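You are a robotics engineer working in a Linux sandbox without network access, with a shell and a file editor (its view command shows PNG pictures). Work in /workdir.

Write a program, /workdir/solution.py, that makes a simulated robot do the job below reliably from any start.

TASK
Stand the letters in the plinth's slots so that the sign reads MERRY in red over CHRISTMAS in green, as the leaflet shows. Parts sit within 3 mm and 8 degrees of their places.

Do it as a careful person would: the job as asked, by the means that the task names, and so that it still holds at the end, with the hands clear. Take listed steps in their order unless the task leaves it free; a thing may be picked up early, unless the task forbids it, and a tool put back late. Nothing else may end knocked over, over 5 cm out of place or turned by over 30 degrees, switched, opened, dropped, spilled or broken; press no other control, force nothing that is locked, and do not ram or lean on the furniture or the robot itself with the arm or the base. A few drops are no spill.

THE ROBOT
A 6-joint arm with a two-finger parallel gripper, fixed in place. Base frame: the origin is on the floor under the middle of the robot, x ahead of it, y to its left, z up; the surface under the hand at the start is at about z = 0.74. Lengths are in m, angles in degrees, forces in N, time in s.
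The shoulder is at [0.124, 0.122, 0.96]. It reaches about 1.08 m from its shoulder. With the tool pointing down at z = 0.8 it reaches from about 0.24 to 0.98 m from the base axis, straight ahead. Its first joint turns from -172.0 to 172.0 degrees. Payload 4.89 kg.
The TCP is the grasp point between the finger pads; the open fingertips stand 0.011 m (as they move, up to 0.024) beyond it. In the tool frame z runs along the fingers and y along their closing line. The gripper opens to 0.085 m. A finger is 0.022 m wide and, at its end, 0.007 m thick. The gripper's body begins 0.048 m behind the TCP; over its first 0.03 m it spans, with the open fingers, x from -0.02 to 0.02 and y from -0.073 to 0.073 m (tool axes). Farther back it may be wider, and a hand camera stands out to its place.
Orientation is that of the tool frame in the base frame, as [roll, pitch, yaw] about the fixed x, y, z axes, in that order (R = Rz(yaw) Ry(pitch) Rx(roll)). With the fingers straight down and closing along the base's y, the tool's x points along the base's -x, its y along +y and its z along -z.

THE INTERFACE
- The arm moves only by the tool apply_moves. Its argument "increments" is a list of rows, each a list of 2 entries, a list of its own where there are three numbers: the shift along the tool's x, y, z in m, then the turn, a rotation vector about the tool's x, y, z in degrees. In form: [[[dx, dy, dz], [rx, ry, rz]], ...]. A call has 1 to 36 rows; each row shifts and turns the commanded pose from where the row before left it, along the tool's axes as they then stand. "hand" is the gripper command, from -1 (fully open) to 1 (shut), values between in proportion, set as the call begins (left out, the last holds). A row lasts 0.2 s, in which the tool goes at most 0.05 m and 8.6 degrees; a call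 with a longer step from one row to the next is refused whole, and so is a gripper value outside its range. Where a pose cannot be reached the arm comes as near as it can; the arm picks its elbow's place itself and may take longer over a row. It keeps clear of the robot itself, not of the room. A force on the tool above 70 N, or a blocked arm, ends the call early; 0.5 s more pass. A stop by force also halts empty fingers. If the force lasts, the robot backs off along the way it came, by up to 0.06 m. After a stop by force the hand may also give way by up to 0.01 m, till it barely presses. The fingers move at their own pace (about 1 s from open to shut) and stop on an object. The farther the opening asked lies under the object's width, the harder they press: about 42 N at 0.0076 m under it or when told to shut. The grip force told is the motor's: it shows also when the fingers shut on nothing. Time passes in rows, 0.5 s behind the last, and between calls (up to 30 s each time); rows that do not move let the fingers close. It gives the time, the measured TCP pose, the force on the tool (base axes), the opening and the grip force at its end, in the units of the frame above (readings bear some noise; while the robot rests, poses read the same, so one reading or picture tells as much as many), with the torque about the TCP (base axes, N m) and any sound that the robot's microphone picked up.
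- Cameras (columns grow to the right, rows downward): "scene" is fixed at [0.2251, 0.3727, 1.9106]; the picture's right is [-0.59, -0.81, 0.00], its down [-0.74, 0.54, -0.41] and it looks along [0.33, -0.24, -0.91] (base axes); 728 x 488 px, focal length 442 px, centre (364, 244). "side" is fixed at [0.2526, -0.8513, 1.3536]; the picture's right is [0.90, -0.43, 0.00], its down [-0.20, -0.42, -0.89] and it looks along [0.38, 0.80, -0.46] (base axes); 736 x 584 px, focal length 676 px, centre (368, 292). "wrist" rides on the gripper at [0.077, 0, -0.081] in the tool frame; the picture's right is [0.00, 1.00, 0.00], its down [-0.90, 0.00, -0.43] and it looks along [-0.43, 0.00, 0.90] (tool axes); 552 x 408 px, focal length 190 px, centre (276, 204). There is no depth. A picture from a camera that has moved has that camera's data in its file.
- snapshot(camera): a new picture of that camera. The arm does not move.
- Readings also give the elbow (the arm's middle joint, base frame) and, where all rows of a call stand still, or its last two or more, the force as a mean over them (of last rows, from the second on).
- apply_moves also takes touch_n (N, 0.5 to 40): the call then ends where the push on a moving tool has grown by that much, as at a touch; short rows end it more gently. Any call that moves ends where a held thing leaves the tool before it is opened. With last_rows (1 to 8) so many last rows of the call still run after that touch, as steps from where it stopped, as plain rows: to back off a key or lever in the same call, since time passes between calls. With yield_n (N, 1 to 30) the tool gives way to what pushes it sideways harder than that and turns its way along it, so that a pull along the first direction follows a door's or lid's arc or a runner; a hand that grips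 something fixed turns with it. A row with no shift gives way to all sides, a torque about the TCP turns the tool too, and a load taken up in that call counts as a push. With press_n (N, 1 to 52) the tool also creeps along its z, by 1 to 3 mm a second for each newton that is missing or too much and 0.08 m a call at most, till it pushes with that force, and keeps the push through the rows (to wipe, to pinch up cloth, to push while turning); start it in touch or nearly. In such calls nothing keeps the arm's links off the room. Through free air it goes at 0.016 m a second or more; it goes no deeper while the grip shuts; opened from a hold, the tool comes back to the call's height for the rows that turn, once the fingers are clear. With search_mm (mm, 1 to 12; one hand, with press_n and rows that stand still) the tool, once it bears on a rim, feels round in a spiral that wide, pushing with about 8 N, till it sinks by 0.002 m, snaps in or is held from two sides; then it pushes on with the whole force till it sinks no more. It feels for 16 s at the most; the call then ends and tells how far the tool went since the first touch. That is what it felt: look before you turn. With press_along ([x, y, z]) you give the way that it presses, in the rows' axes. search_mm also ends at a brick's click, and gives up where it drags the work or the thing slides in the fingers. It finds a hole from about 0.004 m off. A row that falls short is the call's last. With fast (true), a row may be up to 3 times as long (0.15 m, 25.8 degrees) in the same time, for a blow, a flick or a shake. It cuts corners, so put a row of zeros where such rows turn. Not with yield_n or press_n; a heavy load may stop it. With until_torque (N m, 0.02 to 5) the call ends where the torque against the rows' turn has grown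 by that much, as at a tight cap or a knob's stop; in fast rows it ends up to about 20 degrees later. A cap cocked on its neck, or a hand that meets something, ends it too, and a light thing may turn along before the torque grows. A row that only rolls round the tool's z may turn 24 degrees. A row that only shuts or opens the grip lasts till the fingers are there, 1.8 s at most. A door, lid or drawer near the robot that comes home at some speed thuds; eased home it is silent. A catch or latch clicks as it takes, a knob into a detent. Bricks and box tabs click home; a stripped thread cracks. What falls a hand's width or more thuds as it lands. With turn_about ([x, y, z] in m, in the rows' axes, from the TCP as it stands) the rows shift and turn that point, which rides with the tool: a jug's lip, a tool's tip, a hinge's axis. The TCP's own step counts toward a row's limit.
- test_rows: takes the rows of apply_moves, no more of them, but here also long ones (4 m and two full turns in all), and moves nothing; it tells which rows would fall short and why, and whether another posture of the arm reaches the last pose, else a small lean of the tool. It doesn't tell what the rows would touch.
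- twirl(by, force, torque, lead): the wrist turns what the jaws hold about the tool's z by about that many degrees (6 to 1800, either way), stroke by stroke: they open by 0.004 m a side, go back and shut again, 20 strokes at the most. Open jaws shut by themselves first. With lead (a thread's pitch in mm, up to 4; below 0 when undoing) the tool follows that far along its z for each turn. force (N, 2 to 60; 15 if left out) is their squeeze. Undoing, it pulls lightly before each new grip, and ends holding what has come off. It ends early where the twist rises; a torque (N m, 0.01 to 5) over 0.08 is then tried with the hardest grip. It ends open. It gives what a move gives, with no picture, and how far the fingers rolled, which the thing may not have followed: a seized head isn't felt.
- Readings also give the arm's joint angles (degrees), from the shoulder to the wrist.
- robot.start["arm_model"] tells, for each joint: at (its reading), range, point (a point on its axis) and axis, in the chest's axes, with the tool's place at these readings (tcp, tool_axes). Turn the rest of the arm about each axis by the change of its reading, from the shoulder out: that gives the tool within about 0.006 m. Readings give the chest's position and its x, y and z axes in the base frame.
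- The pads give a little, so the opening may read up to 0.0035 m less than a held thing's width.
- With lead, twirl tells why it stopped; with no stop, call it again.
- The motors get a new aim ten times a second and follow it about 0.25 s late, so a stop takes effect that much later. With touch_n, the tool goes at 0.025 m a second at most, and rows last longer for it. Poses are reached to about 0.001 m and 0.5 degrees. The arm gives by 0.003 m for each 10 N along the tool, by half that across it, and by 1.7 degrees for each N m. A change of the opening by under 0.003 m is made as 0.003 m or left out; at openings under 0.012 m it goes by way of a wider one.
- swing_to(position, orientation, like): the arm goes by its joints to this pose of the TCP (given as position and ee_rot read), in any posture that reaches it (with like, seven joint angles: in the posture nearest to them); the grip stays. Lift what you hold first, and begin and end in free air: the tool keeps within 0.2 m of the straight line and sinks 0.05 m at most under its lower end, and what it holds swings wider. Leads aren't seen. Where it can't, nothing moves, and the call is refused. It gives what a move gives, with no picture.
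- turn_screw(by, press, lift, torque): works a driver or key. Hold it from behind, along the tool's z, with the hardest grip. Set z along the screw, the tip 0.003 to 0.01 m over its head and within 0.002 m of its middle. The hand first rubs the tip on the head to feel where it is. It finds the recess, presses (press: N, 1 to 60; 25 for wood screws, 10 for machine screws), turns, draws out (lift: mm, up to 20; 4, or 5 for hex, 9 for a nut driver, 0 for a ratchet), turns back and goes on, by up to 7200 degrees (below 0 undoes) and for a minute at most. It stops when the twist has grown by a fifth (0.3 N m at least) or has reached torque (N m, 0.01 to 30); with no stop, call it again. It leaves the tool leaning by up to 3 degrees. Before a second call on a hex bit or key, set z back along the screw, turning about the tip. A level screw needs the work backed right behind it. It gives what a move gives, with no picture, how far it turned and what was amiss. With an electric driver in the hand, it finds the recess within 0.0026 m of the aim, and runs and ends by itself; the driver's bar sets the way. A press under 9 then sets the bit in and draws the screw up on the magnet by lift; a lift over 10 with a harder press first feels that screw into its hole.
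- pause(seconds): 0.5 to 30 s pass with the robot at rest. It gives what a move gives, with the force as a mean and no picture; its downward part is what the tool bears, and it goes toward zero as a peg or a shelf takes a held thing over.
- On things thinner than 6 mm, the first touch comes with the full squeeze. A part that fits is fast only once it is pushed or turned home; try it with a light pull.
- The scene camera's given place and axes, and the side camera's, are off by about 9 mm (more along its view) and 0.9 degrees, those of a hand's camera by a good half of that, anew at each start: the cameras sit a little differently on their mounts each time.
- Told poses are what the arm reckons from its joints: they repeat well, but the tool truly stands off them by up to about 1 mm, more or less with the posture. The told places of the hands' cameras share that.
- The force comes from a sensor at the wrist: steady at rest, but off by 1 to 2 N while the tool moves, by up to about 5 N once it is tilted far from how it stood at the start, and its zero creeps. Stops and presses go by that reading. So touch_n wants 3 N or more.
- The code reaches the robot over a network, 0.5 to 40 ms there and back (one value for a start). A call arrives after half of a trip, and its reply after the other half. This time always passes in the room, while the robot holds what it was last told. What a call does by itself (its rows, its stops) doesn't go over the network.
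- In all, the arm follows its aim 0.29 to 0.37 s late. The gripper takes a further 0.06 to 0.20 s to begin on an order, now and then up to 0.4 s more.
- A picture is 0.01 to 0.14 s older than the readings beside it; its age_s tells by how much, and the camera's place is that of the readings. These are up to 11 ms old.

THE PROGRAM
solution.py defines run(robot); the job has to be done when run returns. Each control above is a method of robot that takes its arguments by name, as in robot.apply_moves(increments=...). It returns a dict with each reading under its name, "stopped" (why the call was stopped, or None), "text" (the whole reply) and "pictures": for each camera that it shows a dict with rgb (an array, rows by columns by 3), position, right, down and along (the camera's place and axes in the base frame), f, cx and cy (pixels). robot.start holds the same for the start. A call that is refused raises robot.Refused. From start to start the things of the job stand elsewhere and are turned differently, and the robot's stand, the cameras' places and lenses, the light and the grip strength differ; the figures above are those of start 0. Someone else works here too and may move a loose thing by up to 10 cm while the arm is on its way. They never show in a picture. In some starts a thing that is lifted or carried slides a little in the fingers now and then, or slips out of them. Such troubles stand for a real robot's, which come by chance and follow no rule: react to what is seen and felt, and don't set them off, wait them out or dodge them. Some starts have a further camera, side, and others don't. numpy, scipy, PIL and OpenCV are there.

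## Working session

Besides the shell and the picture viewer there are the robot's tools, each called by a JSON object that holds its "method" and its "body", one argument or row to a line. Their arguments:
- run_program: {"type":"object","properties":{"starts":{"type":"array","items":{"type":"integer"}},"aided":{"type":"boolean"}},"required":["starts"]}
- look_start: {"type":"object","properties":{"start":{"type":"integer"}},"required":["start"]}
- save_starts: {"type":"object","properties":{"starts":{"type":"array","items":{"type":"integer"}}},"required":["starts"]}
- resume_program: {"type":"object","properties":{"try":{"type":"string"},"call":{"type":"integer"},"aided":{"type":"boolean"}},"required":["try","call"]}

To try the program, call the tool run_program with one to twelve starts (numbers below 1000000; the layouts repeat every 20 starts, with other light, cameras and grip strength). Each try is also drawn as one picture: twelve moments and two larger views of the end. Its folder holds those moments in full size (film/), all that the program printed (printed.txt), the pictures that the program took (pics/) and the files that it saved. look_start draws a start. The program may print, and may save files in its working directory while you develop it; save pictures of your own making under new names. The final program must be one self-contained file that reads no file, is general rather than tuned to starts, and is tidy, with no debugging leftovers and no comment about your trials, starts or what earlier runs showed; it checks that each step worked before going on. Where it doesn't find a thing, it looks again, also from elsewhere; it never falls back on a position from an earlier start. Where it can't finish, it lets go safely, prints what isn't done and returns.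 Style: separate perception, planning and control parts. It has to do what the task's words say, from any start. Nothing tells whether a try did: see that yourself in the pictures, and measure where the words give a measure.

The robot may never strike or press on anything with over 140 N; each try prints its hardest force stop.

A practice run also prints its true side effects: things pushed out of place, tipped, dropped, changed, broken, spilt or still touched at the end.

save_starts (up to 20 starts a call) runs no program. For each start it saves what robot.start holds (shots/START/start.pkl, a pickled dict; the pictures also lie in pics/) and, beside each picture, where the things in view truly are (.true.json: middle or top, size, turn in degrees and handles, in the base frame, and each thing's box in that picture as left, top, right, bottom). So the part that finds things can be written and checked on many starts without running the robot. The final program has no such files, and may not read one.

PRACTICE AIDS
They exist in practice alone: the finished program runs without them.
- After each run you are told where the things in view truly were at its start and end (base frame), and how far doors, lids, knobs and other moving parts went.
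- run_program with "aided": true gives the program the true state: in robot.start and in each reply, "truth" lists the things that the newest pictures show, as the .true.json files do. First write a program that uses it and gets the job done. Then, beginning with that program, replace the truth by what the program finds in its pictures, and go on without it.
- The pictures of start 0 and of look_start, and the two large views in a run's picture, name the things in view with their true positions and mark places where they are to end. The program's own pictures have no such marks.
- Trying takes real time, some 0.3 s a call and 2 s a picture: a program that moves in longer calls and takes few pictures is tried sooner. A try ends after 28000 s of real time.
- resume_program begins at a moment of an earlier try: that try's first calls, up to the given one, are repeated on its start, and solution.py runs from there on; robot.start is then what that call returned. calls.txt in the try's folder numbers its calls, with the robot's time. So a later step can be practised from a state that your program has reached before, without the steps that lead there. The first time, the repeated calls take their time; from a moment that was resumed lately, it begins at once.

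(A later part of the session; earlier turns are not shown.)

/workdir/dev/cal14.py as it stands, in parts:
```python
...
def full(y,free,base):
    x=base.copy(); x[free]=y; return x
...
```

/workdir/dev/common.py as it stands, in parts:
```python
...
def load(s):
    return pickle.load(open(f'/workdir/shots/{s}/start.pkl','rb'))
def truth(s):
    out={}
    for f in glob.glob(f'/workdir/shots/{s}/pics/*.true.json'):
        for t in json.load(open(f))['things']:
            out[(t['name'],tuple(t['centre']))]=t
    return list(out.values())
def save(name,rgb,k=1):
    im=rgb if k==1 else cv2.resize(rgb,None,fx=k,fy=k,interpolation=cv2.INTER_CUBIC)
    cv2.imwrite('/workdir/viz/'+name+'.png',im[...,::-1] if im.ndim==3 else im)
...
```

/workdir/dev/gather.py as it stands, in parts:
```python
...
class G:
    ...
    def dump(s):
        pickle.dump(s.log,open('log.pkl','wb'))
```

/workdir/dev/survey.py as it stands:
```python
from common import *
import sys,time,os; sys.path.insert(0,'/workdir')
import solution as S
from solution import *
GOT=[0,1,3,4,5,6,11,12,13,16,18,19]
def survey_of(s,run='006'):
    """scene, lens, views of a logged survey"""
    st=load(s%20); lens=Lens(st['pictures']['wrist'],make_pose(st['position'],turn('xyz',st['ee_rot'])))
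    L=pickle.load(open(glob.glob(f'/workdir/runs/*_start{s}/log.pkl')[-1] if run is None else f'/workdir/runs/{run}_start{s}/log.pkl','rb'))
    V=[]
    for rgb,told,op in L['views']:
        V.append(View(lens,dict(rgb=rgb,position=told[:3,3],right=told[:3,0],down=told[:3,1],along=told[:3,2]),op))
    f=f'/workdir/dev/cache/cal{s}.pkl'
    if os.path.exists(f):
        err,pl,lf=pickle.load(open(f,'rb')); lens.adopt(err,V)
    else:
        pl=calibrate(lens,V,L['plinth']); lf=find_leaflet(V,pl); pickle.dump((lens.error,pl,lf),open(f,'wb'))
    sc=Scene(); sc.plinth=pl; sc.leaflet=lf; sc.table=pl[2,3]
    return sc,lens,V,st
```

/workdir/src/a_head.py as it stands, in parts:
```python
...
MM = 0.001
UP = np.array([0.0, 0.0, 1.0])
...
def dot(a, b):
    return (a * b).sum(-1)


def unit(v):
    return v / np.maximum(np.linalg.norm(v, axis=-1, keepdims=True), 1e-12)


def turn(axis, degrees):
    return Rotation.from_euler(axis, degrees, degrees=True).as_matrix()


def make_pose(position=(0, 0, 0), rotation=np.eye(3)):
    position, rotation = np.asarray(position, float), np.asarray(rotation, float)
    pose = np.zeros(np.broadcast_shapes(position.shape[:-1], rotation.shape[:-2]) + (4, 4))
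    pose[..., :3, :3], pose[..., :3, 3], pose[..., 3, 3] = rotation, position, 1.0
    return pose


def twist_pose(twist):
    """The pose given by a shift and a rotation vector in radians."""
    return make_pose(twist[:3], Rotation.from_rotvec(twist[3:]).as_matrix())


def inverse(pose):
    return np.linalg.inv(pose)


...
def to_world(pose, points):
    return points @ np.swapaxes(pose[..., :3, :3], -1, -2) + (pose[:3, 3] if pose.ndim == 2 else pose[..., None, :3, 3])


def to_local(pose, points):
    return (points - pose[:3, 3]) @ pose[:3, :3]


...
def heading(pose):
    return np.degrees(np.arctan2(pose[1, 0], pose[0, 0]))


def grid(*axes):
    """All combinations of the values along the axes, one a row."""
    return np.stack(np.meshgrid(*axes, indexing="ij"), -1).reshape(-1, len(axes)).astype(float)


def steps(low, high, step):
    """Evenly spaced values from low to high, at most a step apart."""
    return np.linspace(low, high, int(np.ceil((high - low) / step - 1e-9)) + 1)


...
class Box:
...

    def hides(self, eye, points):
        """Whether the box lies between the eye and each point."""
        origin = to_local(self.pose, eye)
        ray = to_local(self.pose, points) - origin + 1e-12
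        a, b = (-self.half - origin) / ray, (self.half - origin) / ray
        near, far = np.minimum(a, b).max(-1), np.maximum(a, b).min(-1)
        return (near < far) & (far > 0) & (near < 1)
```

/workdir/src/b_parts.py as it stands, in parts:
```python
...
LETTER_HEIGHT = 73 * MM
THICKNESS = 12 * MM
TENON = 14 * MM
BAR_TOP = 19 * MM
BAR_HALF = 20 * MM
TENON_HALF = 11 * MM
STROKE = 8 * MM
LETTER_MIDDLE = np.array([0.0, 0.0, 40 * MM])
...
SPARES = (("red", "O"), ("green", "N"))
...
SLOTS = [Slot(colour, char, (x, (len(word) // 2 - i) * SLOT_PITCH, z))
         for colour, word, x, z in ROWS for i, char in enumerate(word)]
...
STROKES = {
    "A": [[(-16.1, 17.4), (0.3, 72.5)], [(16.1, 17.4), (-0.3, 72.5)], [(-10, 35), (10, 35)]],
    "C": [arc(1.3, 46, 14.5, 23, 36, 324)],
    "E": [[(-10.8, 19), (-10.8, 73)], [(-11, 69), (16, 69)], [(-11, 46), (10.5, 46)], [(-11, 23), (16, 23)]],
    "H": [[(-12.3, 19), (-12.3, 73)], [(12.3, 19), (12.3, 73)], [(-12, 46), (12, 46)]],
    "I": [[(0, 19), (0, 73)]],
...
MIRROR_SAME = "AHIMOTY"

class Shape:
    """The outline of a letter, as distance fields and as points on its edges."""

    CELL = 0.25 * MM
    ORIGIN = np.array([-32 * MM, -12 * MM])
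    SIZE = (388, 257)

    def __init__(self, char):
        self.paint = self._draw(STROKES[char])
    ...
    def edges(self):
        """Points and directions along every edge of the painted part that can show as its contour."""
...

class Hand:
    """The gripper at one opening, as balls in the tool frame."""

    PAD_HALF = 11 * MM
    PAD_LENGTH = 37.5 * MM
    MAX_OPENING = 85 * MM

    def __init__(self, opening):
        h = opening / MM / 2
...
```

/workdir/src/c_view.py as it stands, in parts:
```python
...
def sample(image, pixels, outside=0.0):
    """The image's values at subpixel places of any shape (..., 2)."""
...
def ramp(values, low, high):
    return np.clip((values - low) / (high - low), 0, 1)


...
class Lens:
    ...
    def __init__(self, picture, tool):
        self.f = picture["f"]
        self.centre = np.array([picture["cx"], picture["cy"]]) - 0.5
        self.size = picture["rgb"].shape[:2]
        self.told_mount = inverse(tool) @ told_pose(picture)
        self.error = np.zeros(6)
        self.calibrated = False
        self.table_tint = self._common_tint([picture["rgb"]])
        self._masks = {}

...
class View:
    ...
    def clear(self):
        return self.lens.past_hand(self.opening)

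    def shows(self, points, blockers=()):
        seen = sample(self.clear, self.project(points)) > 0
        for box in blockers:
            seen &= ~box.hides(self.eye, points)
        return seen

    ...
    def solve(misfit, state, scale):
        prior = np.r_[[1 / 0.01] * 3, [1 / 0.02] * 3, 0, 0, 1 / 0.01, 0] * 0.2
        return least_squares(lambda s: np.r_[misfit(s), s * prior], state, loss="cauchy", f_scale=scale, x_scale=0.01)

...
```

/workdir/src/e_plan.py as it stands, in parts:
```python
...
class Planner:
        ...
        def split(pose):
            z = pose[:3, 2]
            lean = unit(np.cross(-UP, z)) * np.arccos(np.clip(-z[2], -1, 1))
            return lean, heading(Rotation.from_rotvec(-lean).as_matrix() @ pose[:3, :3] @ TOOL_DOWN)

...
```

```bash
cd /workdir && python - <<'EOF'
import re
p='src/b_parts.py'; s=open(p).read()
old=s[s.index("class Shape:"):s.index("class Hand:")]
new='''BASE_OUTLINE = np.array([(-TENON_HALF, 0), (TENON_HALF, 0), (TENON_HALF, TENON), (BAR_HALF, TENON), (BAR_HALF, BAR_TOP),
                         (-BAR_HALF, BAR_TOP), (-BAR_HALF, TENON), (-TENON_HALF, TENON)])


def on_layers(flat, layers=(-THICKNESS / 2, THICKNESS / 2)):
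    """Points (x, z) of a letter's plane, repeated at each of these y."""
    return np.vstack([np.insert(flat, 1, y, axis=1) for y in layers])


def along_outlines(outlines, step):
    """Evenly spaced points on closed outlines, with the direction at each."""
    points, along = [], []
    for outline in outlines:
        closed = np.vstack([outline, outline[:1]])
        run = np.r_[0, np.cumsum(np.linalg.norm(np.diff(closed, axis=0), axis=1))]
        at = np.arange(step / 2, run[-1], step)
        points.append(np.stack([np.interp(at, run, closed[:, k]) for k in (0, 1)], 1))
        along.append(unit(np.diff(closed, axis=0))[np.searchsorted(run, at) - 1])
    return np.vstack(points), np.vstack(along)


def prism_edges(outlines):
    """Points and directions along every edge of a prism that can show as its contour."""
    flat, along = along_outlines(outlines, 2.5 * MM)
    across = on_layers(np.vstack(outlines), (-3.5 * MM, 0.0, 3.5 * MM))
    return (np.vstack([on_layers(flat), across]),
            np.vstack([on_layers(along, (0.0, 0.0)), np.tile([0.0, 1.0, 0.0], (len(across), 1))]))


class Shape:
    """The outline of a letter, as distance fields and as points on its edges."""

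    CELL = 0.25 * MM
    ORIGIN = np.array([-32 * MM, -12 * MM])
    SIZE = (388, 257)

    def __init__(self, char):
        paint = self._draw(STROKES[char])
        wood = cv2.fillPoly(np.zeros_like(paint), [np.round(self._cells(BASE_OUTLINE)).astype(np.int32)], 1)
        self.paint_field, self.solid_field = self._field(paint), self._field(paint | wood)
        found, _ = cv2.findContours(paint, cv2.RETR_LIST, cv2.CHAIN_APPROX_NONE)
        self.outlines = [cv2.approxPolyDP(c, 1.1, True)[:, 0] * self.CELL + self.ORIGIN for c in found if len(c) > 40]
        self.paint_edges, self.wood_edges = prism_edges(self.outlines), prism_edges([BASE_OUTLINE])
        flat = grid(steps(-20 * MM, 20 * MM, 3 * MM), steps(BAR_TOP + MM, LETTER_HEIGHT - MM, 3 * MM))
        self.core = on_layers(flat[self.flat_distance(flat, self.paint_field) < 0], (-3 * MM, 3 * MM))

    def _cells(self, points):
        return (points - self.ORIGIN) / self.CELL

    def _draw(self, strokes):
        mask = np.zeros(self.SIZE, np.uint8)
        for stroke in strokes:
            line = np.array(stroke, float) * MM
            along = unit(np.diff(line, axis=0))
            side = unit(np.vstack([along[:1], along]) + np.vstack([along, along[-1:]]))[:, ::-1] * [1, -1]
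            left, right = line + side * (STROKE - self.CELL) / 2, line - side * (STROKE - self.CELL) / 2
            for i in range(len(line) - 1):
                quad = self._cells(np.array([left[i], left[i + 1], right[i + 1], right[i]]))
                cv2.fillPoly(mask, [np.round(quad * 16).astype(np.int32)], 1, shift=4)
        height = np.arange(self.SIZE[0]) * self.CELL + self.ORIGIN[1]
        mask[(height < BAR_TOP - 1e-6) | (height > LETTER_HEIGHT + 1e-6)] = 0
        return mask

    def _field(self, mask):
        return (ndimage.distance_transform_edt(mask == 0) - ndimage.distance_transform_edt(mask)) * self.CELL

    def flat_distance(self, points, field):
        """The distance of points (x, z) in the letter's plane from the outline; below zero inside."""
        cells = self._cells(points)
        inside = np.clip(np.round(cells), 0, [self.SIZE[1] - 1, self.SIZE[0] - 1]).astype(int)
        beyond = np.abs(cells - inside).max(-1)
        return field[inside[..., 1], inside[..., 0]] + beyond * (beyond > 0.5) * self.CELL

    def distance(self, points):
        flat = self.flat_distance(points[..., ::2], self.solid_field)
        off = np.abs(points[..., 1]) - THICKNESS / 2
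        return np.hypot(np.maximum(flat, 0), np.maximum(off, 0)) + np.minimum(np.maximum(flat, off), 0)

    @cached_property
    def skin(self):
        """Points that cover the whole letter, for tests of contact."""
        flat = np.vstack([BASE_OUTLINE, *self.outlines, along_outlines(self.outlines + [BASE_OUTLINE], 7 * MM)[0]])
        return on_layers(flat[np.unique(np.round(flat / (4 * MM)), axis=0, return_index=True)[1]])

    @cached_property
    def rests(self):
        """The orientations, but for a turn about the vertical, in which it stands, lies flat or lies on an edge."""
        flat = np.vstack([BASE_OUTLINE, *self.outlines])
        hull = ConvexHull(flat)
        rolls = [np.degrees(np.arctan2(normal[0], -normal[1])) for normal, (a, b) in zip(hull.equations, hull.simplices)
                 if np.linalg.norm(flat[a] - flat[b]) > 24 * MM]
        return [np.eye(3), turn("x", 90), turn("x", -90)] + [turn("y", roll) for roll in rolls]


@lru_cache(None)
def shape_of(char):
    return Shape(char)


@dataclass(eq=False)
class Letter:
    colour: str
    char: str
    pose: np.ndarray
    slot: Slot = None

    def __str__(self):
        return f"{self.colour} {self.char}"

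    @property
    def shape(self):
        return shape_of(self.char)

    @property
    def middle(self):
        return to_world(self.pose, LETTER_MIDDLE)

    @property
    def corners(self):
        return to_world(self.pose, grid((-BAR_HALF, BAR_HALF), (-THICKNESS / 2, THICKNESS / 2), (0, LETTER_HEIGHT)))

    @property
    def tilt(self):
        return np.degrees(np.arccos(np.clip(self.pose[2, 2], -1, 1)))

    def distance(self, points):
        return self.shape.distance(to_local(self.pose, points))


'''
s=s.replace(old,new); open(p,'w').write(s)
EOF
cat > src/d1_letters.py <<'EOF'
# ======================================================================================
# Perception: the letters
# ======================================================================================


class Patch:
    """Part of a picture, turned toward one place and scaled so that a letter there has a fixed size."""

    SIZE = 176
    CELL = 0.65 * MM
    MIDDLE = (SIZE - 1) / 2

    def __init__(self, view, centre, colour, blockers=(), others=(), cloud=None):
        along = unit(centre - view.eye)
        right = unit(np.cross(view.pose[:3, 1], along))
        self.pose = make_pose(view.eye, np.stack([right, np.cross(along, right), along], 1))
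        self.range = np.linalg.norm(centre - view.eye)
        self.f = self.range / self.CELL
        self.pixel = self.range / view.lens.f * (along @ view.pose[:3, 2]) ** 1.5
        self.weight = 1 / (self.pixel / MM + 0.3) ** 2
        to_patch = np.array([[self.f, 0, self.MIDDLE], [0, self.f, self.MIDDLE], [0, 0, 1]])
        warp = view.lens.matrix @ view.pose[:3, :3].T @ self.pose[:3, :3] @ inverse(to_patch)

        def cut(image):
            return cv2.warpPerspective(image, warp, (self.SIZE,) * 2, flags=cv2.INTER_LINEAR | cv2.WARP_INVERSE_MAP)

        self.paint, self.wood = cut(view.paint[colour]) / np.float32(255), cut(view.wood) / np.float32(255)
        hidden = (sum(cut(paint) for name, paint in view.paint.items() if name != colour) > 100).astype(np.uint8)
        coarse = grid(*[np.arange(1.5, self.SIZE, 4) - self.MIDDLE] * 2)[:, ::-1] * self.CELL
        coarse = to_world(self.pose, np.insert(coarse, 2, self.range, axis=1))
        for box in blockers:
            hidden |= np.kron(box.hides(view.eye, coarse).reshape(self.SIZE // 4, -1), np.ones((4, 4), np.uint8))
        for other in others:
            ahead = to_local(self.pose, other.middle)
            if ahead[2] > 0.03 and np.abs(ahead[:2]).max() < 0.045 + ahead[2] * self.MIDDLE / self.f:
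                labels = self.draw(other.shape, other.pose)
                if ahead[2] < self.range:
                    hidden |= labels > 0
                elif other.colour == colour:
                    hidden |= labels == PAINT
        if cloud is not None:
            at = np.round(self.project(cloud)).astype(int)
            at = at[((at >= 0) & (at < self.SIZE)).all(1)]
            dots = np.zeros_like(hidden)
            dots[at[:, 1], at[:, 0]] = 1
            hidden |= cv2.dilate(dots, np.ones((9, 9), np.uint8))
        rim = 2 * int(self.pixel / self.CELL) + 3
        hidden = cv2.dilate(hidden, np.ones((rim, rim), np.uint8))
        self.valid = ((cut(view.clear) > 0) & (hidden == 0)).astype(np.float32)

    def project(self, points):
        local = to_local(self.pose, points)
        return local[..., :2] * (self.f / np.maximum(local[..., 2:], 1e-3)) + self.MIDDLE

    def draw(self, shape, pose):
        """The letter as it would show: WOOD, PAINT or 0 for each pixel."""
        labels = np.zeros((self.SIZE,) * 2, np.uint8)
        eye = to_local(pose, self.pose[:3, 3])
        parts = [([BASE_OUTLINE], WOOD), (shape.outlines, PAINT)]
        for outlines, label in parts if eye[2] > BAR_TOP else parts[::-1]:
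            rims = [np.round(np.clip(self.project(to_world(pose, on_layers(o))), -999, 999) * 16).astype(np.int32)
                    .reshape(2, -1, 2) for o in outlines]
            cv2.fillPoly(labels, [rim[int(eye[1] > 0)] for rim in rims], label, shift=4)
            for front, back in rims:
                for quad in np.stack([front, back, np.roll(back, 1, 0), np.roll(front, 1, 0)], 1):
                    cv2.fillConvexPoly(labels, quad, label, shift=4)
        return labels

    def soften(self, mask):
        return cv2.GaussianBlur(mask.astype(np.float32), (0, 0), 0.6 * self.pixel / self.CELL)

    def contour_misfit(self, shape, pose, reach):
        """Points on the letter's contour, the outward direction at each, and how far out the pictured contour lies."""
        labels = self.draw(shape, pose)
        offsets = np.linspace(-1, 1, 13) * max(reach, 1.6 * self.pixel) / self.CELL
        found = []
        for (points, along), label, seen in ((shape.paint_edges, PAINT, self.paint), (shape.wood_edges, WOOD, self.wood)):
            points = to_world(pose, points)
            at = self.project(points)
            normal = unit(self.project(points + along @ pose[:3, :3].T * MM) - at)[:, ::-1] * [1, -1]
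            solid = (labels >= label).astype(np.float32)
            step = sample(solid, at - 1.6 * normal) - sample(solid, at + 1.6 * normal)
            on = np.abs(step) > 0.85
            points, at, normal = points[on], at[on], normal[on] * np.sign(step[on])[:, None]
            seen = seen if label == PAINT else np.maximum(seen, self.paint)
            lines = sample(np.dstack([seen, self.soften(solid), self.valid]), at[:, None] + offsets[:, None] * normal[:, None])
            good = (lines[..., 2].min(1) > 0.5) & (lines[:, -1, 0] < (0.98 if label == PAINT else 0.3))
            if label == WOOD:
                good &= (lines[:, 0, 0] > 0.7) & (sample(labels, at - 1.6 * normal) == WOOD)
            shift = (lines[..., 0] - lines[..., 1]).sum(1) * (offsets[1] - offsets[0]) * self.CELL
            found.append((points[good], normal[good] @ self.pose[:3, :2].T, shift[good], np.full(good.sum(), label)))
        return [np.concatenate(part) for part in zip(*found)]

    def overlap(self, shape, pose):
        """The areas in which picture and letter agree and disagree."""
        labels = self.draw(shape, pose)
        paint, wood = self.soften(labels == PAINT), self.soften(labels == WOOD)
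        near = self.valid * (cv2.blur((labels > 0).astype(np.float32), (41, 41)) > 0.01)
        wrong = np.maximum(np.abs(paint - self.paint) - 0.25, 0) / 0.75
        bare = np.maximum(wood - self.wood - self.paint - 0.25, 0) / 0.75
        return (near * np.minimum(paint, self.paint)).sum(), (near * (wrong + 0.5 * bare)).sum()


WOOD, PAINT = 1, 2


def patches_of(views, centre, colour, count, blockers=(), others=(), cloud=None):
    """Patches from the views that show the place best and from different sides."""
    around = centre + grid(*[(-0.015, 0.015)] * 3)
    rays = np.array([view.eye - centre for view in views])
    worth = np.array([view.shows(around, blockers).mean() for view in views]) ** 2 / (dot(rays, rays) + 0.01)
    worth[np.linalg.norm(rays, axis=1) > 0.65] = 0
    patches = []
    while len(patches) < count and worth.max() > 0.3:
        best = worth.argmax()
        patches.append(Patch(views[best], centre, colour, blockers, others, cloud))
        worth *= 1 - 0.6 * ramp(unit(rays) @ unit(rays[best]), 0.85, 1.0)
        worth[best] = 0
    return patches


def fit_pose(patches, shape, pose, freedom=np.eye(6), reaches=(5, 4, 3, 2, 1.5)):
    """Draws the pose onto the pictured contours. The rows of freedom are the shifts and turns that it may make."""
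    lever = np.r_[1, 1, 1, [1 / 0.03] * 3]
    for reach in np.array(reaches) * MM:
        middle = to_world(pose, LETTER_MIDDLE)
        rows, shifts, weights = [], [], []
        for patch in patches:
            points, normals, shift, labels = patch.contour_misfit(shape, pose, reach)
            swell = [(labels == label) * patch.pixel / MM for label in (WOOD, PAINT)]
            rows.append(np.column_stack([np.hstack([normals, np.cross(points - middle, normals)]) * lever @ freedom.T, *swell]))
            shifts.append(shift)
            weights.append(patch.weight * np.where(labels == PAINT, 1.0, 0.5))
        rows, shifts, weights = np.vstack(rows), np.concatenate(shifts), np.concatenate(weights)
        change = np.zeros(rows.shape[1])
        for _ in range(3):
            trust = weights / (1 + ((shifts - rows @ change) / (0.4 * reach)) ** 2)
            change = np.linalg.solve((rows.T * trust) @ rows + 0.5 * np.eye(len(change)), (rows.T * trust) @ shifts)
        twist = change[:-2] @ freedom * lever
        pose = make_pose(middle) @ twist_pose(twist) @ make_pose(-middle) @ pose
    return pose


def agreement(patches, shape, pose):
    """How well the letter at this pose explains the pictures, from 0 to 1."""
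    right, wrong = sum(patch.weight * np.array(patch.overlap(shape, pose)) for patch in patches)
    return right / (right + wrong + 30)


def at_rest(shape, pose):
    """The pose made exactly upright or flat if it nearly is, and the freedom that is then left to it."""
    for axis in (pose[:3, 2], pose[:3, 1], -pose[:3, 1]):
        if axis[2] > np.cos(np.radians(3.5)):
            middle = to_world(pose, LETTER_MIDDLE)
            level = twist_pose(np.r_[0, 0, 0, np.cross(axis, UP)])
            return make_pose(middle) @ level @ make_pose(-middle) @ pose, np.eye(6)[[0, 1, 2, 5]]
    return pose, np.eye(6)


def settle_pose(patches, shape, pose):
    """The best fit near a pose, and its agreement."""
    pose, freedom = at_rest(shape, fit_pose(patches, shape, pose, reaches=(4, 3, 2, 2)))
    pose = fit_pose(patches, shape, pose, freedom, (1.5, 1.5))
    return agreement(patches, shape, pose), pose


class Volume:
    """A grid over part of the table, into which pictures are cast."""

    def __init__(self, low, high, heights, cell):
        self.low, self.cell, self.heights = np.array(low[:2], float), cell, np.array(heights)
        self.size = tuple(np.ceil((np.array(high[:2]) - self.low) / cell).astype(int))

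    def points(self, cells):
        return np.column_stack([self.low + cells[:, 1:] * self.cell, self.heights[cells[:, 0]]])

    def cast(self, view, images, blockers):
        """The values that the images have at each cell, weighted by nearness; zero where the cell is hidden."""
        rays = view.lens.rays @ view.pose[:3, :3].T.astype(np.float32)
        drop = np.maximum(-rays[..., 2], 1e-3)
        reach = (view.eye[2] - self.heights[0]) / drop
        weight = view.clear * (reach < 0.75) * np.minimum(0.33 / reach, 1) ** 2
        layers = (np.dstack(images) * weight[..., None]).astype(np.float32)
        hit = np.full(drop.shape, -1, np.float32)
        for box in blockers:
            hit = np.maximum(hit, box.entry_height(view.eye, rays))
        camera = view.lens.matrix @ inverse(view.pose)[:3]
        for height in self.heights:
            warp = camera @ [[0, self.cell, self.low[0]], [self.cell, 0, self.low[1]], [0, 0, height], [0, 0, 1]]
            yield cv2.warpPerspective(cv2.copyTo(layers, (hit < height).view(np.uint8)), warp, self.size[::-1],
                                      flags=cv2.INTER_LINEAR | cv2.WARP_INVERSE_MAP)

    def gather(self, views, images_of, blockers):
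        total = None
        for view in views:
            images = images_of(view)
            if total is None:
                total = np.zeros((len(self.heights), *self.size, len(images)), np.float32)
            for layer, cast in zip(total, self.cast(view, images, blockers)):
                layer += cast
        return total


def paint_clouds(views, low, high, table, blockers):
    """For each colour, the points that have it in nearly all views."""
    def images_of(view):
        red, green = (view.paint[colour] / np.float32(255) for colour in ("red", "green"))
        return [red, 1 - green, green, 1 - red]

    volume = Volume(low, high, table + np.arange(2 * MM, 0.15, 3 * MM), 3 * MM)
    total = volume.gather(views, images_of, blockers)
    return {colour: volume.points(np.argwhere(total[..., k] > 0.75 * total[..., k + 1] + 0.25))
            for colour, k in (("red", 0), ("green", 2))}


def lumps(cloud):
    """The cloud's connected parts."""
    if not len(cloud):
        return []
    cells = tuple(np.round((cloud - cloud.min(0)) / (3 * MM)).astype(int).T)
    filled = np.zeros([c.max() + 1 for c in cells], bool)
    filled[cells] = True
    labels = ndimage.label(filled, np.ones((3, 3, 3)))[0][cells]
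    return [cloud[labels == k] for k in np.flatnonzero(np.bincount(labels) >= 50)]


def rough_poses(lump, shape, table):
    """The few resting poses in which the letter fills most of the lump."""
    low = lump.min(0) - 0.06
    filled = np.zeros(np.ceil((lump.max(0) + 0.06 - low) / (3 * MM)).astype(int), np.float32)
    filled[tuple(np.round((lump - low) / (3 * MM)).astype(int).T)] = 1
    filled = ndimage.gaussian_filter(filled, 0.9)
    spread = np.maximum(np.ptp(lump, axis=0) / 2 - 0.022, 3 * MM)
    places = lump.mean(0) + grid(*[steps(-s, s, max(3 * MM, s / 4)) for s in spread])
    core = shape.core[::3] - shape.core.mean(0)
    found = []
    for k, rest in enumerate(shape.rests):
        rotations = turn("z", np.arange(0, 360, 12.0)[:, None]) @ rest
        cells = np.round((places[:, None, None] - low + core @ rotations.transpose(0, 2, 1)) / (3 * MM)).astype(int)
        score = filled[cells[..., 0], cells[..., 1], cells[..., 2]].mean(-1)
        lowest = ((shape.skin - shape.core.mean(0)) @ rest[2]).min()
        score -= 20 * np.maximum(table - 3 * MM - places[:, 2:] - lowest, 0) + 0.03 * (k > 0)
        best = score.max(0)
        for j in np.flatnonzero((best >= np.roll(best, 1)) & (best >= np.roll(best, -1))):
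            place = places[score[:, j].argmax()] - rotations[j] @ shape.core.mean(0)
            found.append((best[j], make_pose(place, rotations[j])))
    return sorted(found, key=lambda item: -item[0])
EOF
python - <<'EOF'
p='/workdir/src/a_head.py'; s=open(p).read()
old=s[s.index("    def hides(self"):]
new='''    def _crossing(self, eye, rays):
        """How far along each ray it enters the box, and whether it meets the box at all."""
        origin, rays = to_local(self.pose, eye), rays @ self.pose[:3, :3] + 1e-12
        near, far = -np.inf, np.inf
        for k in range(3):
            a, b = (-self.half[k] - origin[k]) / rays[..., k], (self.half[k] - origin[k]) / rays[..., k]
            near, far = np.maximum(near, np.minimum(a, b)), np.minimum(far, np.maximum(a, b))
        return near, (near < far) & (far > 0)

    def hides(self, eye, points):
        """Whether the box lies between the eye and each point."""
        near, meets = self._crossing(eye, points - eye)
        return meets & (near < 1)

    def entry_height(self, eye, rays):
        """The height at which each ray meets the box, or -1."""
        near, meets = self._crossing(eye, rays)
        return np.where(meets, eye[2] + near * rays[..., 2], -1.0)


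'''
s=s.replace(old,new); open(p,'w').write(s)
p='/workdir/src/c_view.py'; s=open(p).read()
s=s.replace('''        self.size = picture["rgb"].shape[:2]
''','''        self.size = picture["rgb"].shape[:2]
        self.matrix = np.array([[self.f, 0, self.centre[0]], [0, self.f, self.centre[1]], [0, 0, 1]])
        pixels = np.dstack([*np.indices(self.size)[::-1], np.ones(self.size)])
        self.rays = unit(pixels @ inverse(self.matrix).T).astype(np.float32)
''')
open(p,'w').write(s)
EOF
cat > build.sh <<'EOF'
#!/bin/bash
# build.sh [main file] [output]
cd /workdir; cat $(ls src/[a-h]*.py) ${1:-src/z_main.py} > ${2:-solution.py}
EOF
chmod +x build.sh; ./build.sh /dev/null dev/sol.py
cd dev; sed -i "s/import solution as S/import sol as S/; s/from solution import/from sol import/; s/run='006'/run=None/; s/^GOT=.*/GOT=range(20)/; s#glob.glob(f'/workdir/runs/\*_start{s}/log.pkl')\[-1\]#sorted(glob.glob(f'/workdir/runs/00[67]_start{s}/log.pkl'))[-1]#" survey.py
cat >> survey.py <<'EOF'
def true_letters(s):
    return [(t['name'].split()[0],t['name'].split()[2].upper(),np.array(t['centre']),t['yaw'],t['tilt']) for t in truth(s%20) if len(t['name'].split())==3 and t['name'].split()[1]=='letter' and t['name'].split()[2]!='holder']
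def clouds_of(s,sc,V):
    f=f'/workdir/dev/cache/cloud{s}.pkl'
    if not os.path.exists(f):
        x,y,z=sc.plinth[:3,3]
        pickle.dump(paint_clouds(V,(x-0.42,y-0.65),(sc.wall,y+0.72),sc.table,sc.blockers),open(f,'wb'))
    return pickle.load(open(f,'rb'))
EOF
cat > t2.py <<'EOF'
from survey import *
ims=[]
for s in (0,1,4,12,13,18):
    sc,lens,V,st=survey_of(s); t=time.time(); C=clouds_of(s,sc,V); x,y,z=sc.plinth[:3,3]
    im=np.zeros((290,470,3),np.uint8)
    for k,c in enumerate(('red','green')):
        P=C[c]; i=np.round((x+0.42-P[:,0])/0.003).astype(int).clip(0,289); j=np.round((y+0.72-P[:,1])/0.003).astype(int).clip(0,469)
        cnt=np.zeros((290,470)); np.add.at(cnt,(i,j),1); im[...,k]=np.clip(cnt*12+(cnt>0)*70,0,255)
    ims.append(im); print(s,round(time.time()-t,1),{c:sorted(len(l) for l in lumps(C[c])) for c in C})
save('a',np.vstack([np.hstack(ims[:3]),np.hstack(ims[3:])]))
EOF
python t2.py
```

```text
0 2.4 {'red': [61, 64, 67, 441, 476, 726, 775, 798, 841, 917, 71880], 'green': [208, 357, 449, 504, 511, 553, 556, 596, 695, 889]}
1 1.7 {'red': [75, 92, 407, 481, 762, 766, 811, 832, 934, 69655], 'green': [176, 381, 481, 535, 542, 588, 599, 601, 683, 720]}
4 1.7 {'red': [60, 110, 116, 380, 463, 497, 753, 777, 799, 815, 72572], 'green': [160, 368, 433, 455, 547, 558, 579, 593, 629, 717]}
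12 1.7 {'red': [78, 311, 542, 593, 693, 695, 806, 67462], 'green': [85, 286, 288, 380, 404, 469, 485, 520, 531, 601]}
13 2.0 {'red': [72, 74, 242, 344, 646, 728, 785, 814, 74351], 'green': [139, 301, 414, 457, 467, 529, 578, 658, 695, 735]}
18 2.5 {'red': [51, 107, 117, 434, 649, 709, 765, 793, 802, 882, 71205], 'green': [163, 343, 426, 529, 552, 625, 656, 657, 690, 834]}
```

View /workdir/viz/a.png

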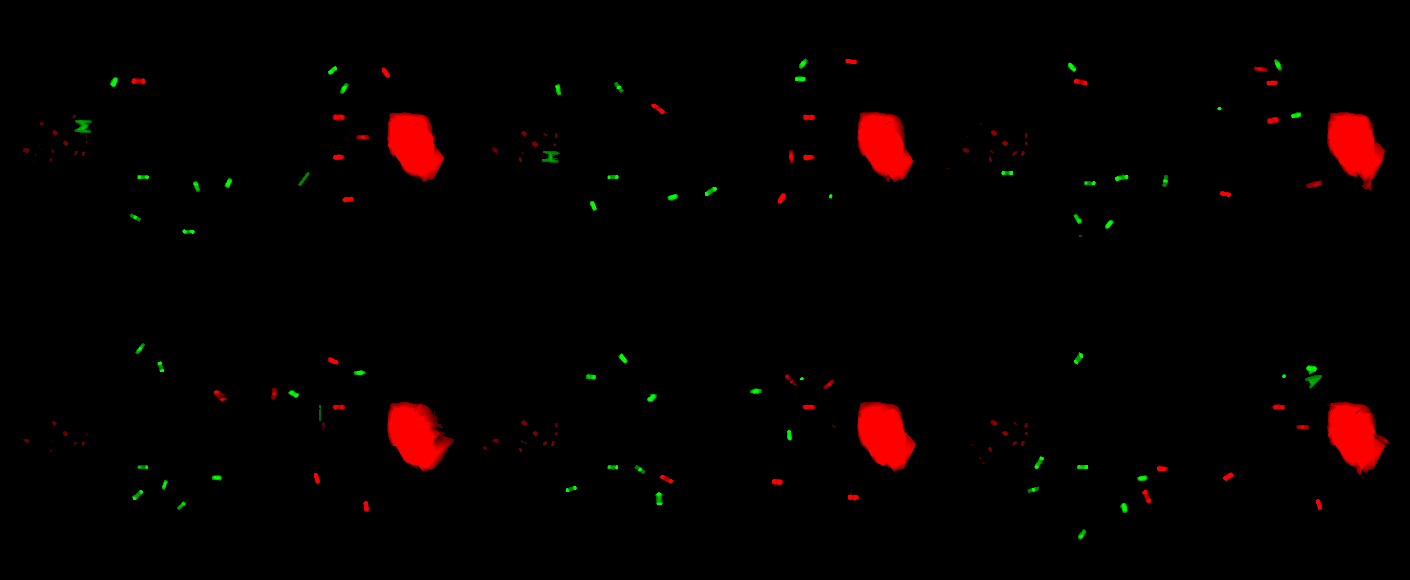

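```bash
cd /workdir && cat >> src/d1_letters.py <<'EOF'


def readings_of(lump, colour, chars, patches, table):
    """For each of these letters, the pose that explains the lump best, with its agreement."""
    readings = {}
    for char in chars:
        shape = shape_of(char)
        rough = [pose for _, pose in rough_poses(lump, shape, table)[:10]]
        rough.sort(key=lambda pose: -agreement(patches[:4], shape, pose))
        fits = [fit_pose(patches[:4], shape, pose, reaches=(5, 4, 3)) for pose in rough[:3]]
        readings[char] = max(((agreement(patches, shape, pose), pose) for pose in fits), key=lambda item: item[0])
    best = max(score for score, _ in readings.values())
    for char, (score, pose) in readings.items():
        if score > best - 0.15:
            readings[char] = settle_pose(patches, shape_of(char), pose)
    return readings


def find_letters(views, clouds, wanted, known, table, blockers):
    """Finds as many as it can of the wanted letters (colour, char) in the clouds, apart from the known ones."""
    found = []
    for colour, cloud in clouds.items():
        chars = [char for paint, char in wanted if paint == colour]
        others = cloud
        for letter in known:
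            others = others[letter.distance(others) > 5 * MM]
        queue = [lump for lump in lumps(others) if len(lump) < 4000]
        table_of = []
        while queue and chars:
            lump = queue.pop()
            centre = lump.mean(0)
            apart = others[((others < lump.min(0) - 4 * MM) | (others > lump.max(0) + 4 * MM)).any(1)]
            patches = patches_of(views, centre, colour, 8, blockers, known, apart[::1 + len(apart) // 20000])
            if len(patches) < 2:
                continue
            readings = readings_of(lump, colour, set(chars), patches, table)
            char = max(readings, key=lambda c: readings[c][0])
            if readings[char][0] > LEAST_AGREEMENT:
                table_of.append(readings)
                queue += lumps(lump[Letter(colour, char, readings[char][1]).distance(lump) > 7 * MM])
        if table_of:
            scores = np.array([[readings[char][0] for char in chars] for readings in table_of])
            fair = (scores > LEAST_AGREEMENT) & (scores > scores.max(1, keepdims=True) - 0.1)
            for i, j in zip(*linear_sum_assignment(-scores * fair)):
                if fair[i, j]:
                    found.append(Letter(colour, chars[j], table_of[i][chars[j]][1]))
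            DEBUG.append((colour, table_of))
    return found


LEAST_AGREEMENT = 0.5
DEBUG = []
INVENTORY = [(slot.colour, slot.char) for slot in SLOTS] + list(SPARES)
EOF
./build.sh /dev/null dev/sol.py; cd dev; cat > t3.py <<'EOF'
from survey import *
for s in map(int,sys.argv[1:]):
    sc,lens,V,st=survey_of(s); C=clouds_of(s,sc,V); t=time.time(); S.DEBUG.clear()
    F=find_letters(V,C,INVENTORY,[],sc.table,sc.blockers); T=true_letters(s)
    pickle.dump([(f.colour,f.char,f.pose) for f in F],open(f'cache/let{s}.pkl','wb'))
    out=[];E=[]
    for c,ch,cen,yaw,tilt in T:
        m=[f for f in F if f.colour==c and np.linalg.norm(to_world(f.pose,np.array([0,0,0.0365]))-cen)<0.015]
        if not m: out.append(f'MISS {c} {ch} {cen}'); continue
        f=m[0]; e=(to_world(f.pose,np.array([0,0,0.0365]))-cen)*1000; per=180 if ch in MIRROR_SAME else 360
        dy=(heading(f.pose)-yaw+per/2)%per-per/2; E.append(np.r_[e,dy if tilt==0 else 0])
        if f.char!=ch or np.abs(e).max()>2.5 or (abs(dy)>4 and tilt==0) or abs(f.tilt-tilt)>3: out.append(f'{c} {ch}->{f.char} e{e.round(1)} dyaw {dy:.0f} tilt {f.tilt:.0f}/{tilt}')
    sco=[sorted([(round(float(v[0]),2),k) for k,v in r.items()])[::-1][:2] for c,tab in S.DEBUG for r in tab]
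    print(s,len(F),f'{time.time()-t:.0f}s','mean',np.mean(E,0).round(1),'sd',np.std(E,0).round(1),'low',sorted(sco)[:2],'gap',min(sco,key=lambda x:x[0][0]-x[1][0]),out,flush=True)
EOF
export OMP_NUM_THREADS=1 OPENBLAS_NUM_THREADS=1; (python t3.py 0 1 > o1.txt 2>&1 &  python t3.py 4 12 > o2.txt 2>&1; wait); cat o1.txt o2.txt
```

```text
0 16 11s mean [-0.6 -0.   0.5 -0.3] sd [0.5 0.5 0.4 0.5] low [[(0.81, 'N'), (0.79, 'H')], [(0.86, 'M'), (0.81, 'H')]] gap [(0.81, 'N'), (0.79, 'H')] []
1 16 11s mean [ 1.  -0.8  1.5 -0.3] sd [0.3 0.3 0.4 0.6] low [[(0.81, 'I'), (0.48, 'T')], [(0.82, 'N'), (0.81, 'H')]] gap [(0.82, 'N'), (0.81, 'H')] ['green I->I e[ 1.1 -0.9  2.6] dyaw -1 tilt 0/0']
4 16 11s mean [ 1.2 -0.6  0.9 -0.1] sd [0.4 0.4 0.6 0.6] low [[(0.8, 'N'), (0.79, 'H')], [(0.81, 'I'), (0.52, 'T')]] gap [(0.8, 'N'), (0.79, 'H')] []
12 16 10s mean [0.6 0.  1.2 0. ] sd [0.4 0.4 0.7 0.6] low [[(0.67, 'H'), (0.66, 'N')], [(0.78, 'I'), (0.53, 'T')]] gap [(0.67, 'H'), (0.66, 'N')] ['green I->I e[0.6 0.4 2.5] dyaw 0 tilt 90/90']
```

```bash
cd /workdir/dev; export OMP_NUM_THREADS=1 OPENBLAS_NUM_THREADS=1; (python t3.py 2 3 5 6 7 8 9 10 > o1.txt 2>&1 &  python t3.py 11 13 14 15 16 17 18 19 > o2.txt 2>&1; wait); cat o1.txt o2.txt | cut -c1-330
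cat > glyph.py <<'EOF'
from survey import *
xs=np.arange(-26,26,0.25)*MM; zs=np.arange(78,-4,-0.25)*MM
X,Z=np.meshgrid(xs,zs); acc={}; accw={}
for s in range(20):
    sc,lens,V,st=survey_of(s); F=[Letter(*l) for l in pickle.load(open(f'cache/let{s}.pkl','rb'))]
    for f in F:
        if f.tilt>1 or abs(f.pose[2,3]-sc.table)>0.012: continue
        vals=[]
        for v in V:
            e=to_local(f.pose,v.eye)-LETTER_MIDDLE
            if np.linalg.norm(e)>0.36 or not v.shows(f.corners,sc.blockers).all(): continue
            im=v.paint[f.colour]
            vals.append(np.min([sample(im,v.project(to_world(f.pose,np.stack([X,0*X+y,Z],-1)))) for y in (-0.006,0.006)],0))
        if len(vals)>=4: acc.setdefault(f.char,[]).append(np.min(vals,0))
pickle.dump({c:np.percentile(a,30,axis=0) for c,a in acc.items()},open('cache/glyph.pkl','wb'))
EOF
python glyph.py; cat > glyph2.py <<'EOF'
from survey import *
G=pickle.load(open('cache/glyph.pkl','rb')); ims=[]
for c in sorted(G):
    im=np.dstack([G[c]]*3).astype(np.uint8)//2; im[cv2.morphologyEx((G[c]>110).astype(np.uint8),cv2.MORPH_GRADIENT,np.ones((2,2)))>0]=(255,255,0)
    im=cv2.resize(im[:270],None,fx=1.3,fy=1.3)
    for o in shape_of(c).outlines: cv2.polylines(im,[np.round(np.stack([(o[:,0]/MM+26)*4,(78-o[:,1]/MM)*4],1)*1.3*16).astype(np.int32)],True,(0,255,255),1,cv2.LINE_AA,4)
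    ims.append(im)
save('a',np.vstack([np.hstack(ims[:6]),np.hstack(ims[6:])]))
EOF
python glyph2.py
```

```text
2 16 11s mean [0.5 1.  1.6 0.2] sd [0.3 0.4 0.5 0.7] low [[(0.78, 'I'), (0.53, 'T')], [(0.78, 'N'), (0.76, 'H')]] gap [(0.78, 'N'), (0.76, 'H')] ['green I->I e[0.5 0.8 2.5] dyaw 2 tilt 0/0']
3 16 10s mean [ 0.2  0.2  1.3 -0. ] sd [0.4 0.4 0.7 0.6] low [[(0.7, 'N'), (0.7, 'H')], [(0.73, 'I'), (0.41, 'T')]] gap [(0.7, 'N'), (0.7, 'H')] ['green H->H e[ 0.2 -0.5  2.5] dyaw -1 tilt 0/0']
5 16 11s mean [ 0.7 -1.   1.1  0.7] sd [0.4 0.5 0.5 2.1] low [[(0.7, 'I'), (0.43, 'T')], [(0.81, 'N'), (0.79, 'H')]] gap [(0.81, 'N'), (0.79, 'H')] ['green I->I e[ 0.5 -0.2  2.5] dyaw 8 tilt 0/0']
6 16 11s mean [-0.3  0.9  1.1  0. ] sd [0.4 0.4 0.3 0.5] low [[(0.78, 'N'), (0.77, 'H')], [(0.83, 'I'), (0.47, 'T')]] gap [(0.78, 'N'), (0.77, 'H')] []
7 16 12s mean [0.2 0.2 1.  0.3] sd [0.3 0.4 0.5 0.6] low [[(0.82, 'N'), (0.8, 'H')], [(0.86, 'I'), (0.54, 'T')]] gap [(0.82, 'N'), (0.8, 'H')] []
8 16 12s mean [-0.7 -0.3  0.6 -0.2] sd [0.3 0.3 0.4 0.4] low [[(0.79, 'N'), (0.76, 'H')], [(0.84, 'A'), (0.68, 'R')]] gap [(0.79, 'N'), (0.76, 'H')] []
9 16 11s mean [-0.5  0.8  0.9  0.3] sd [0.4 0.4 0.6 0.5] low [[(0.7, 'I'), (0.4, 'T')], [(0.82, 'N'), (0.81, 'H')]] gap [(0.82, 'N'), (0.81, 'H')] ['green I->I e[-0.2  1.   2.7] dyaw 1 tilt 0/0']
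10 16 12s mean [ 0.6  1.   0.9 -0.1] sd [0.4 0.4 0.3 0.5] low [[(0.82, 'A'), (0.67, 'R')], [(0.82, 'I'), (0.47, 'T')]] gap [(0.82, 'N'), (0.81, 'H')] []
11 16 12s mean [-1.2  0.   1.8 -0.3] sd [0.4 0.7 0.5 0.9] low [[(0.78, 'I'), (0.49, 'T')], [(0.79, 'N'), (0.77, 'H')]] gap [(0.79, 'N'), (0.77, 'H')] ['green I->I e[-1.3  0.9  3. ] dyaw -3 tilt 0/0', 'green M->M e[-0.7 -0.7  2.5] dyaw 1 tilt 0/0']
13 16 10s mean [ 0.8 -0.1  2.1  0.2] sd [0.4 0.4 0.5 0.7] low [[(0.8, 'I'), (0.53, 'T')], [(0.8, 'N'), (0.77, 'H')]] gap [(0.8, 'N'), (0.77, 'H')] ['green I->I e[0.6 0.2 3.7] dyaw -1 tilt 0/0']
14 16 11s mean [ 1.  -0.2  1.1  0.1] sd [0.2 0.4 0.4 0.5] low [[(0.79, 'N'), (0.77, 'H')], [(0.82, 'I'), (0.54, 'T')]] gap [(0.79, 'N'), (0.77, 'H')] []
15 16 11s mean [ 0.5  0.6  1.  -0.1] sd [0.4 0.3 0.4 0.6] low [[(0.85, 'N'), (0.84, 'H')], [(0.86, 'A'), (0.72, 'R')]] gap [(0.85, 'N'), (0.84, 'H')] []
16 16 11s mean [-0.   0.6  1.9 -0.3] sd [0.4 0.4 0.4 0.7] low [[(0.69, 'N'), (0.68, 'H')], [(0.76, 'A'), (0.62, 'R')]] gap [(0.69, 'N'), (0.68, 'H')] ['green I->I e[0.  0.8 2.7] dyaw -0 tilt 0/0']
17 16 12s mean [ 0.6 -0.5 -0.1  0. ] sd [0.3 0.4 0.5 0.5] low [[(0.83, 'N'), (0.81, 'H')], [(0.87, 'I'), (0.52, 'T')]] gap [(0.83, 'N'), (0.81, 'H')] []
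18 16 12s mean [ 0.8 -0.6  1.3 -0.3] sd [0.2 0.3 0.5 0.5] low [[(0.79, 'I'), (0.47, 'T')], [(0.84, 'N'), (0.81, 'H')]] gap [(0.84, 'N'), (0.81, 'H')] []
19 16 12s mean [-0.2 -0.8  0.8 -0.2] sd [0.3 0.4 0.6 1. ] low [[(0.72, 'I'), (0.46, 'T')], [(0.72, 'N'), (0.71, 'H')]] gap [(0.72, 'N'), (0.71, 'H')] ['green I->I e[-0.1 -0.4  2.6] dyaw -3 tilt 0/0']
```

View /workdir/viz/a.png

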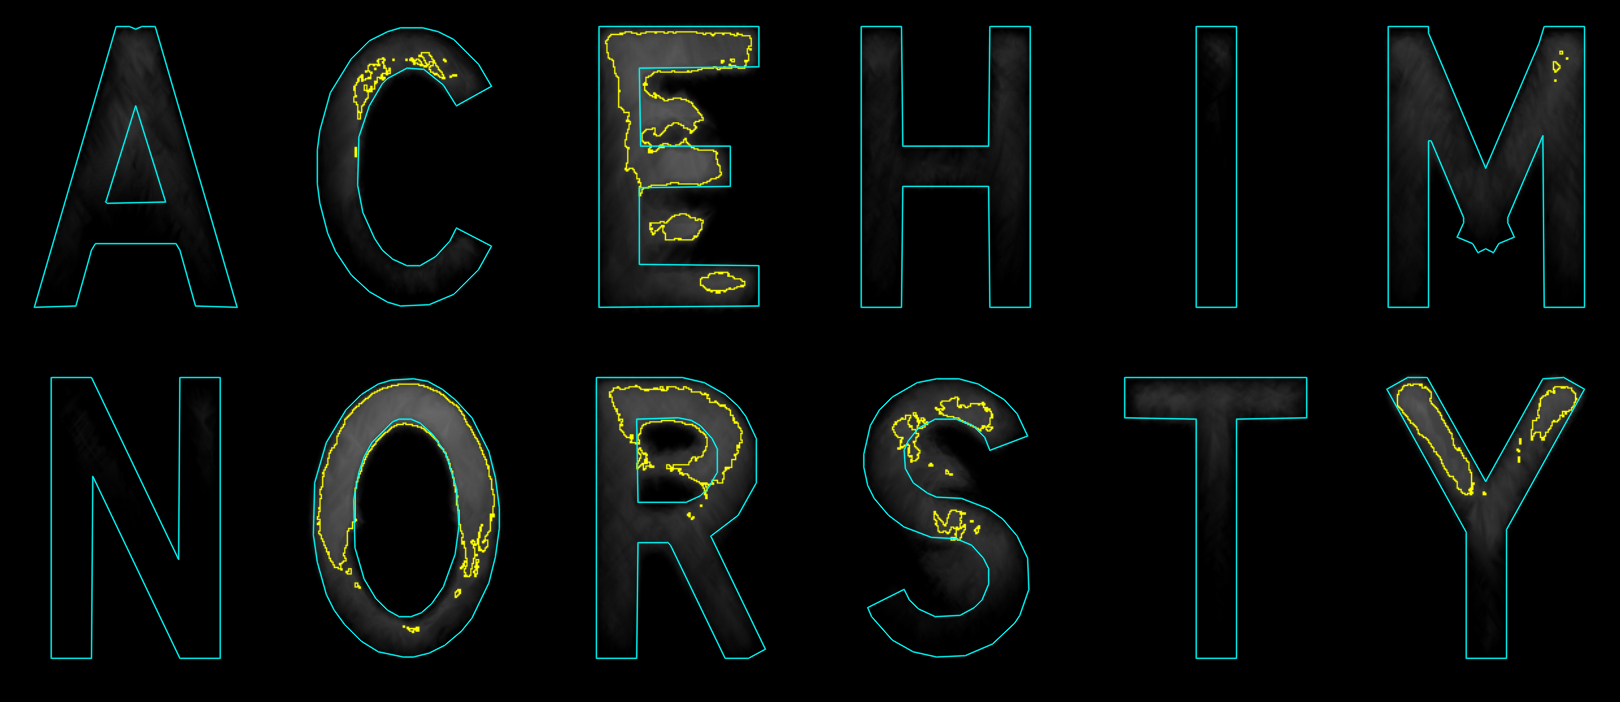

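```bash
cd /workdir/dev; cat > patchview.py <<'EOF'
from survey import *
def patch_rgb(p,view):
    to_patch=np.array([[p.f,0,p.MIDDLE],[0,p.f,p.MIDDLE],[0,0,1]])
    warp=view.lens.matrix@view.pose[:3,:3].T@p.pose[:3,:3]@inverse(to_patch)
    return cv2.warpPerspective(view.rgb,warp,(p.SIZE,)*2,flags=cv2.INTER_LINEAR|cv2.WARP_INVERSE_MAP)
def strip(V,f,n=4,blockers=(),others=(),k=1.25):
    P=patches_of(V,f.middle,f.colour,n,blockers,others); ims=[]
    for p in P:
        v=min(V,key=lambda v:np.linalg.norm(v.eye-p.pose[:3,3]))
        a=patch_rgb(p,v); b=(np.dstack([p.paint,np.maximum(p.paint,0.6*p.wood),np.maximum(p.paint,0.4*(1-p.valid))])*255).astype(np.uint8)
        L=p.draw(f.shape,f.pose); b[cv2.morphologyEx(L,cv2.MORPH_GRADIENT,np.ones((2,2)))>0]=(255,0,0)
        ims+= [a[12:-12,12:-12],b[12:-12,12:-12]]
    ims+=[np.zeros_like(ims[0])]*(2*n-len(ims))
    return cv2.resize(np.hstack(ims),None,fx=k,fy=k,interpolation=cv2.INTER_NEAREST)
if __name__=='__main__':
    rows=[]
    for s,c,ch in [(16,'green','N'),(13,'green','I'),(3,'green','H'),(11,'green','M'),(16,'red','Y'),(7,'green','S')]:
        sc,lens,V,st=survey_of(s); F=[Letter(*l) for l in pickle.load(open(f'cache/let{s}.pkl','rb'))]
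        f=[f for f in F if (f.colour,f.char)==(c,ch)][0]; rows.append(strip(V,f,4,sc.blockers,[g for g in F if g is not f]))
    save('a',np.vstack(rows))
EOF
python patchview.py
```

```text
(no output)
```

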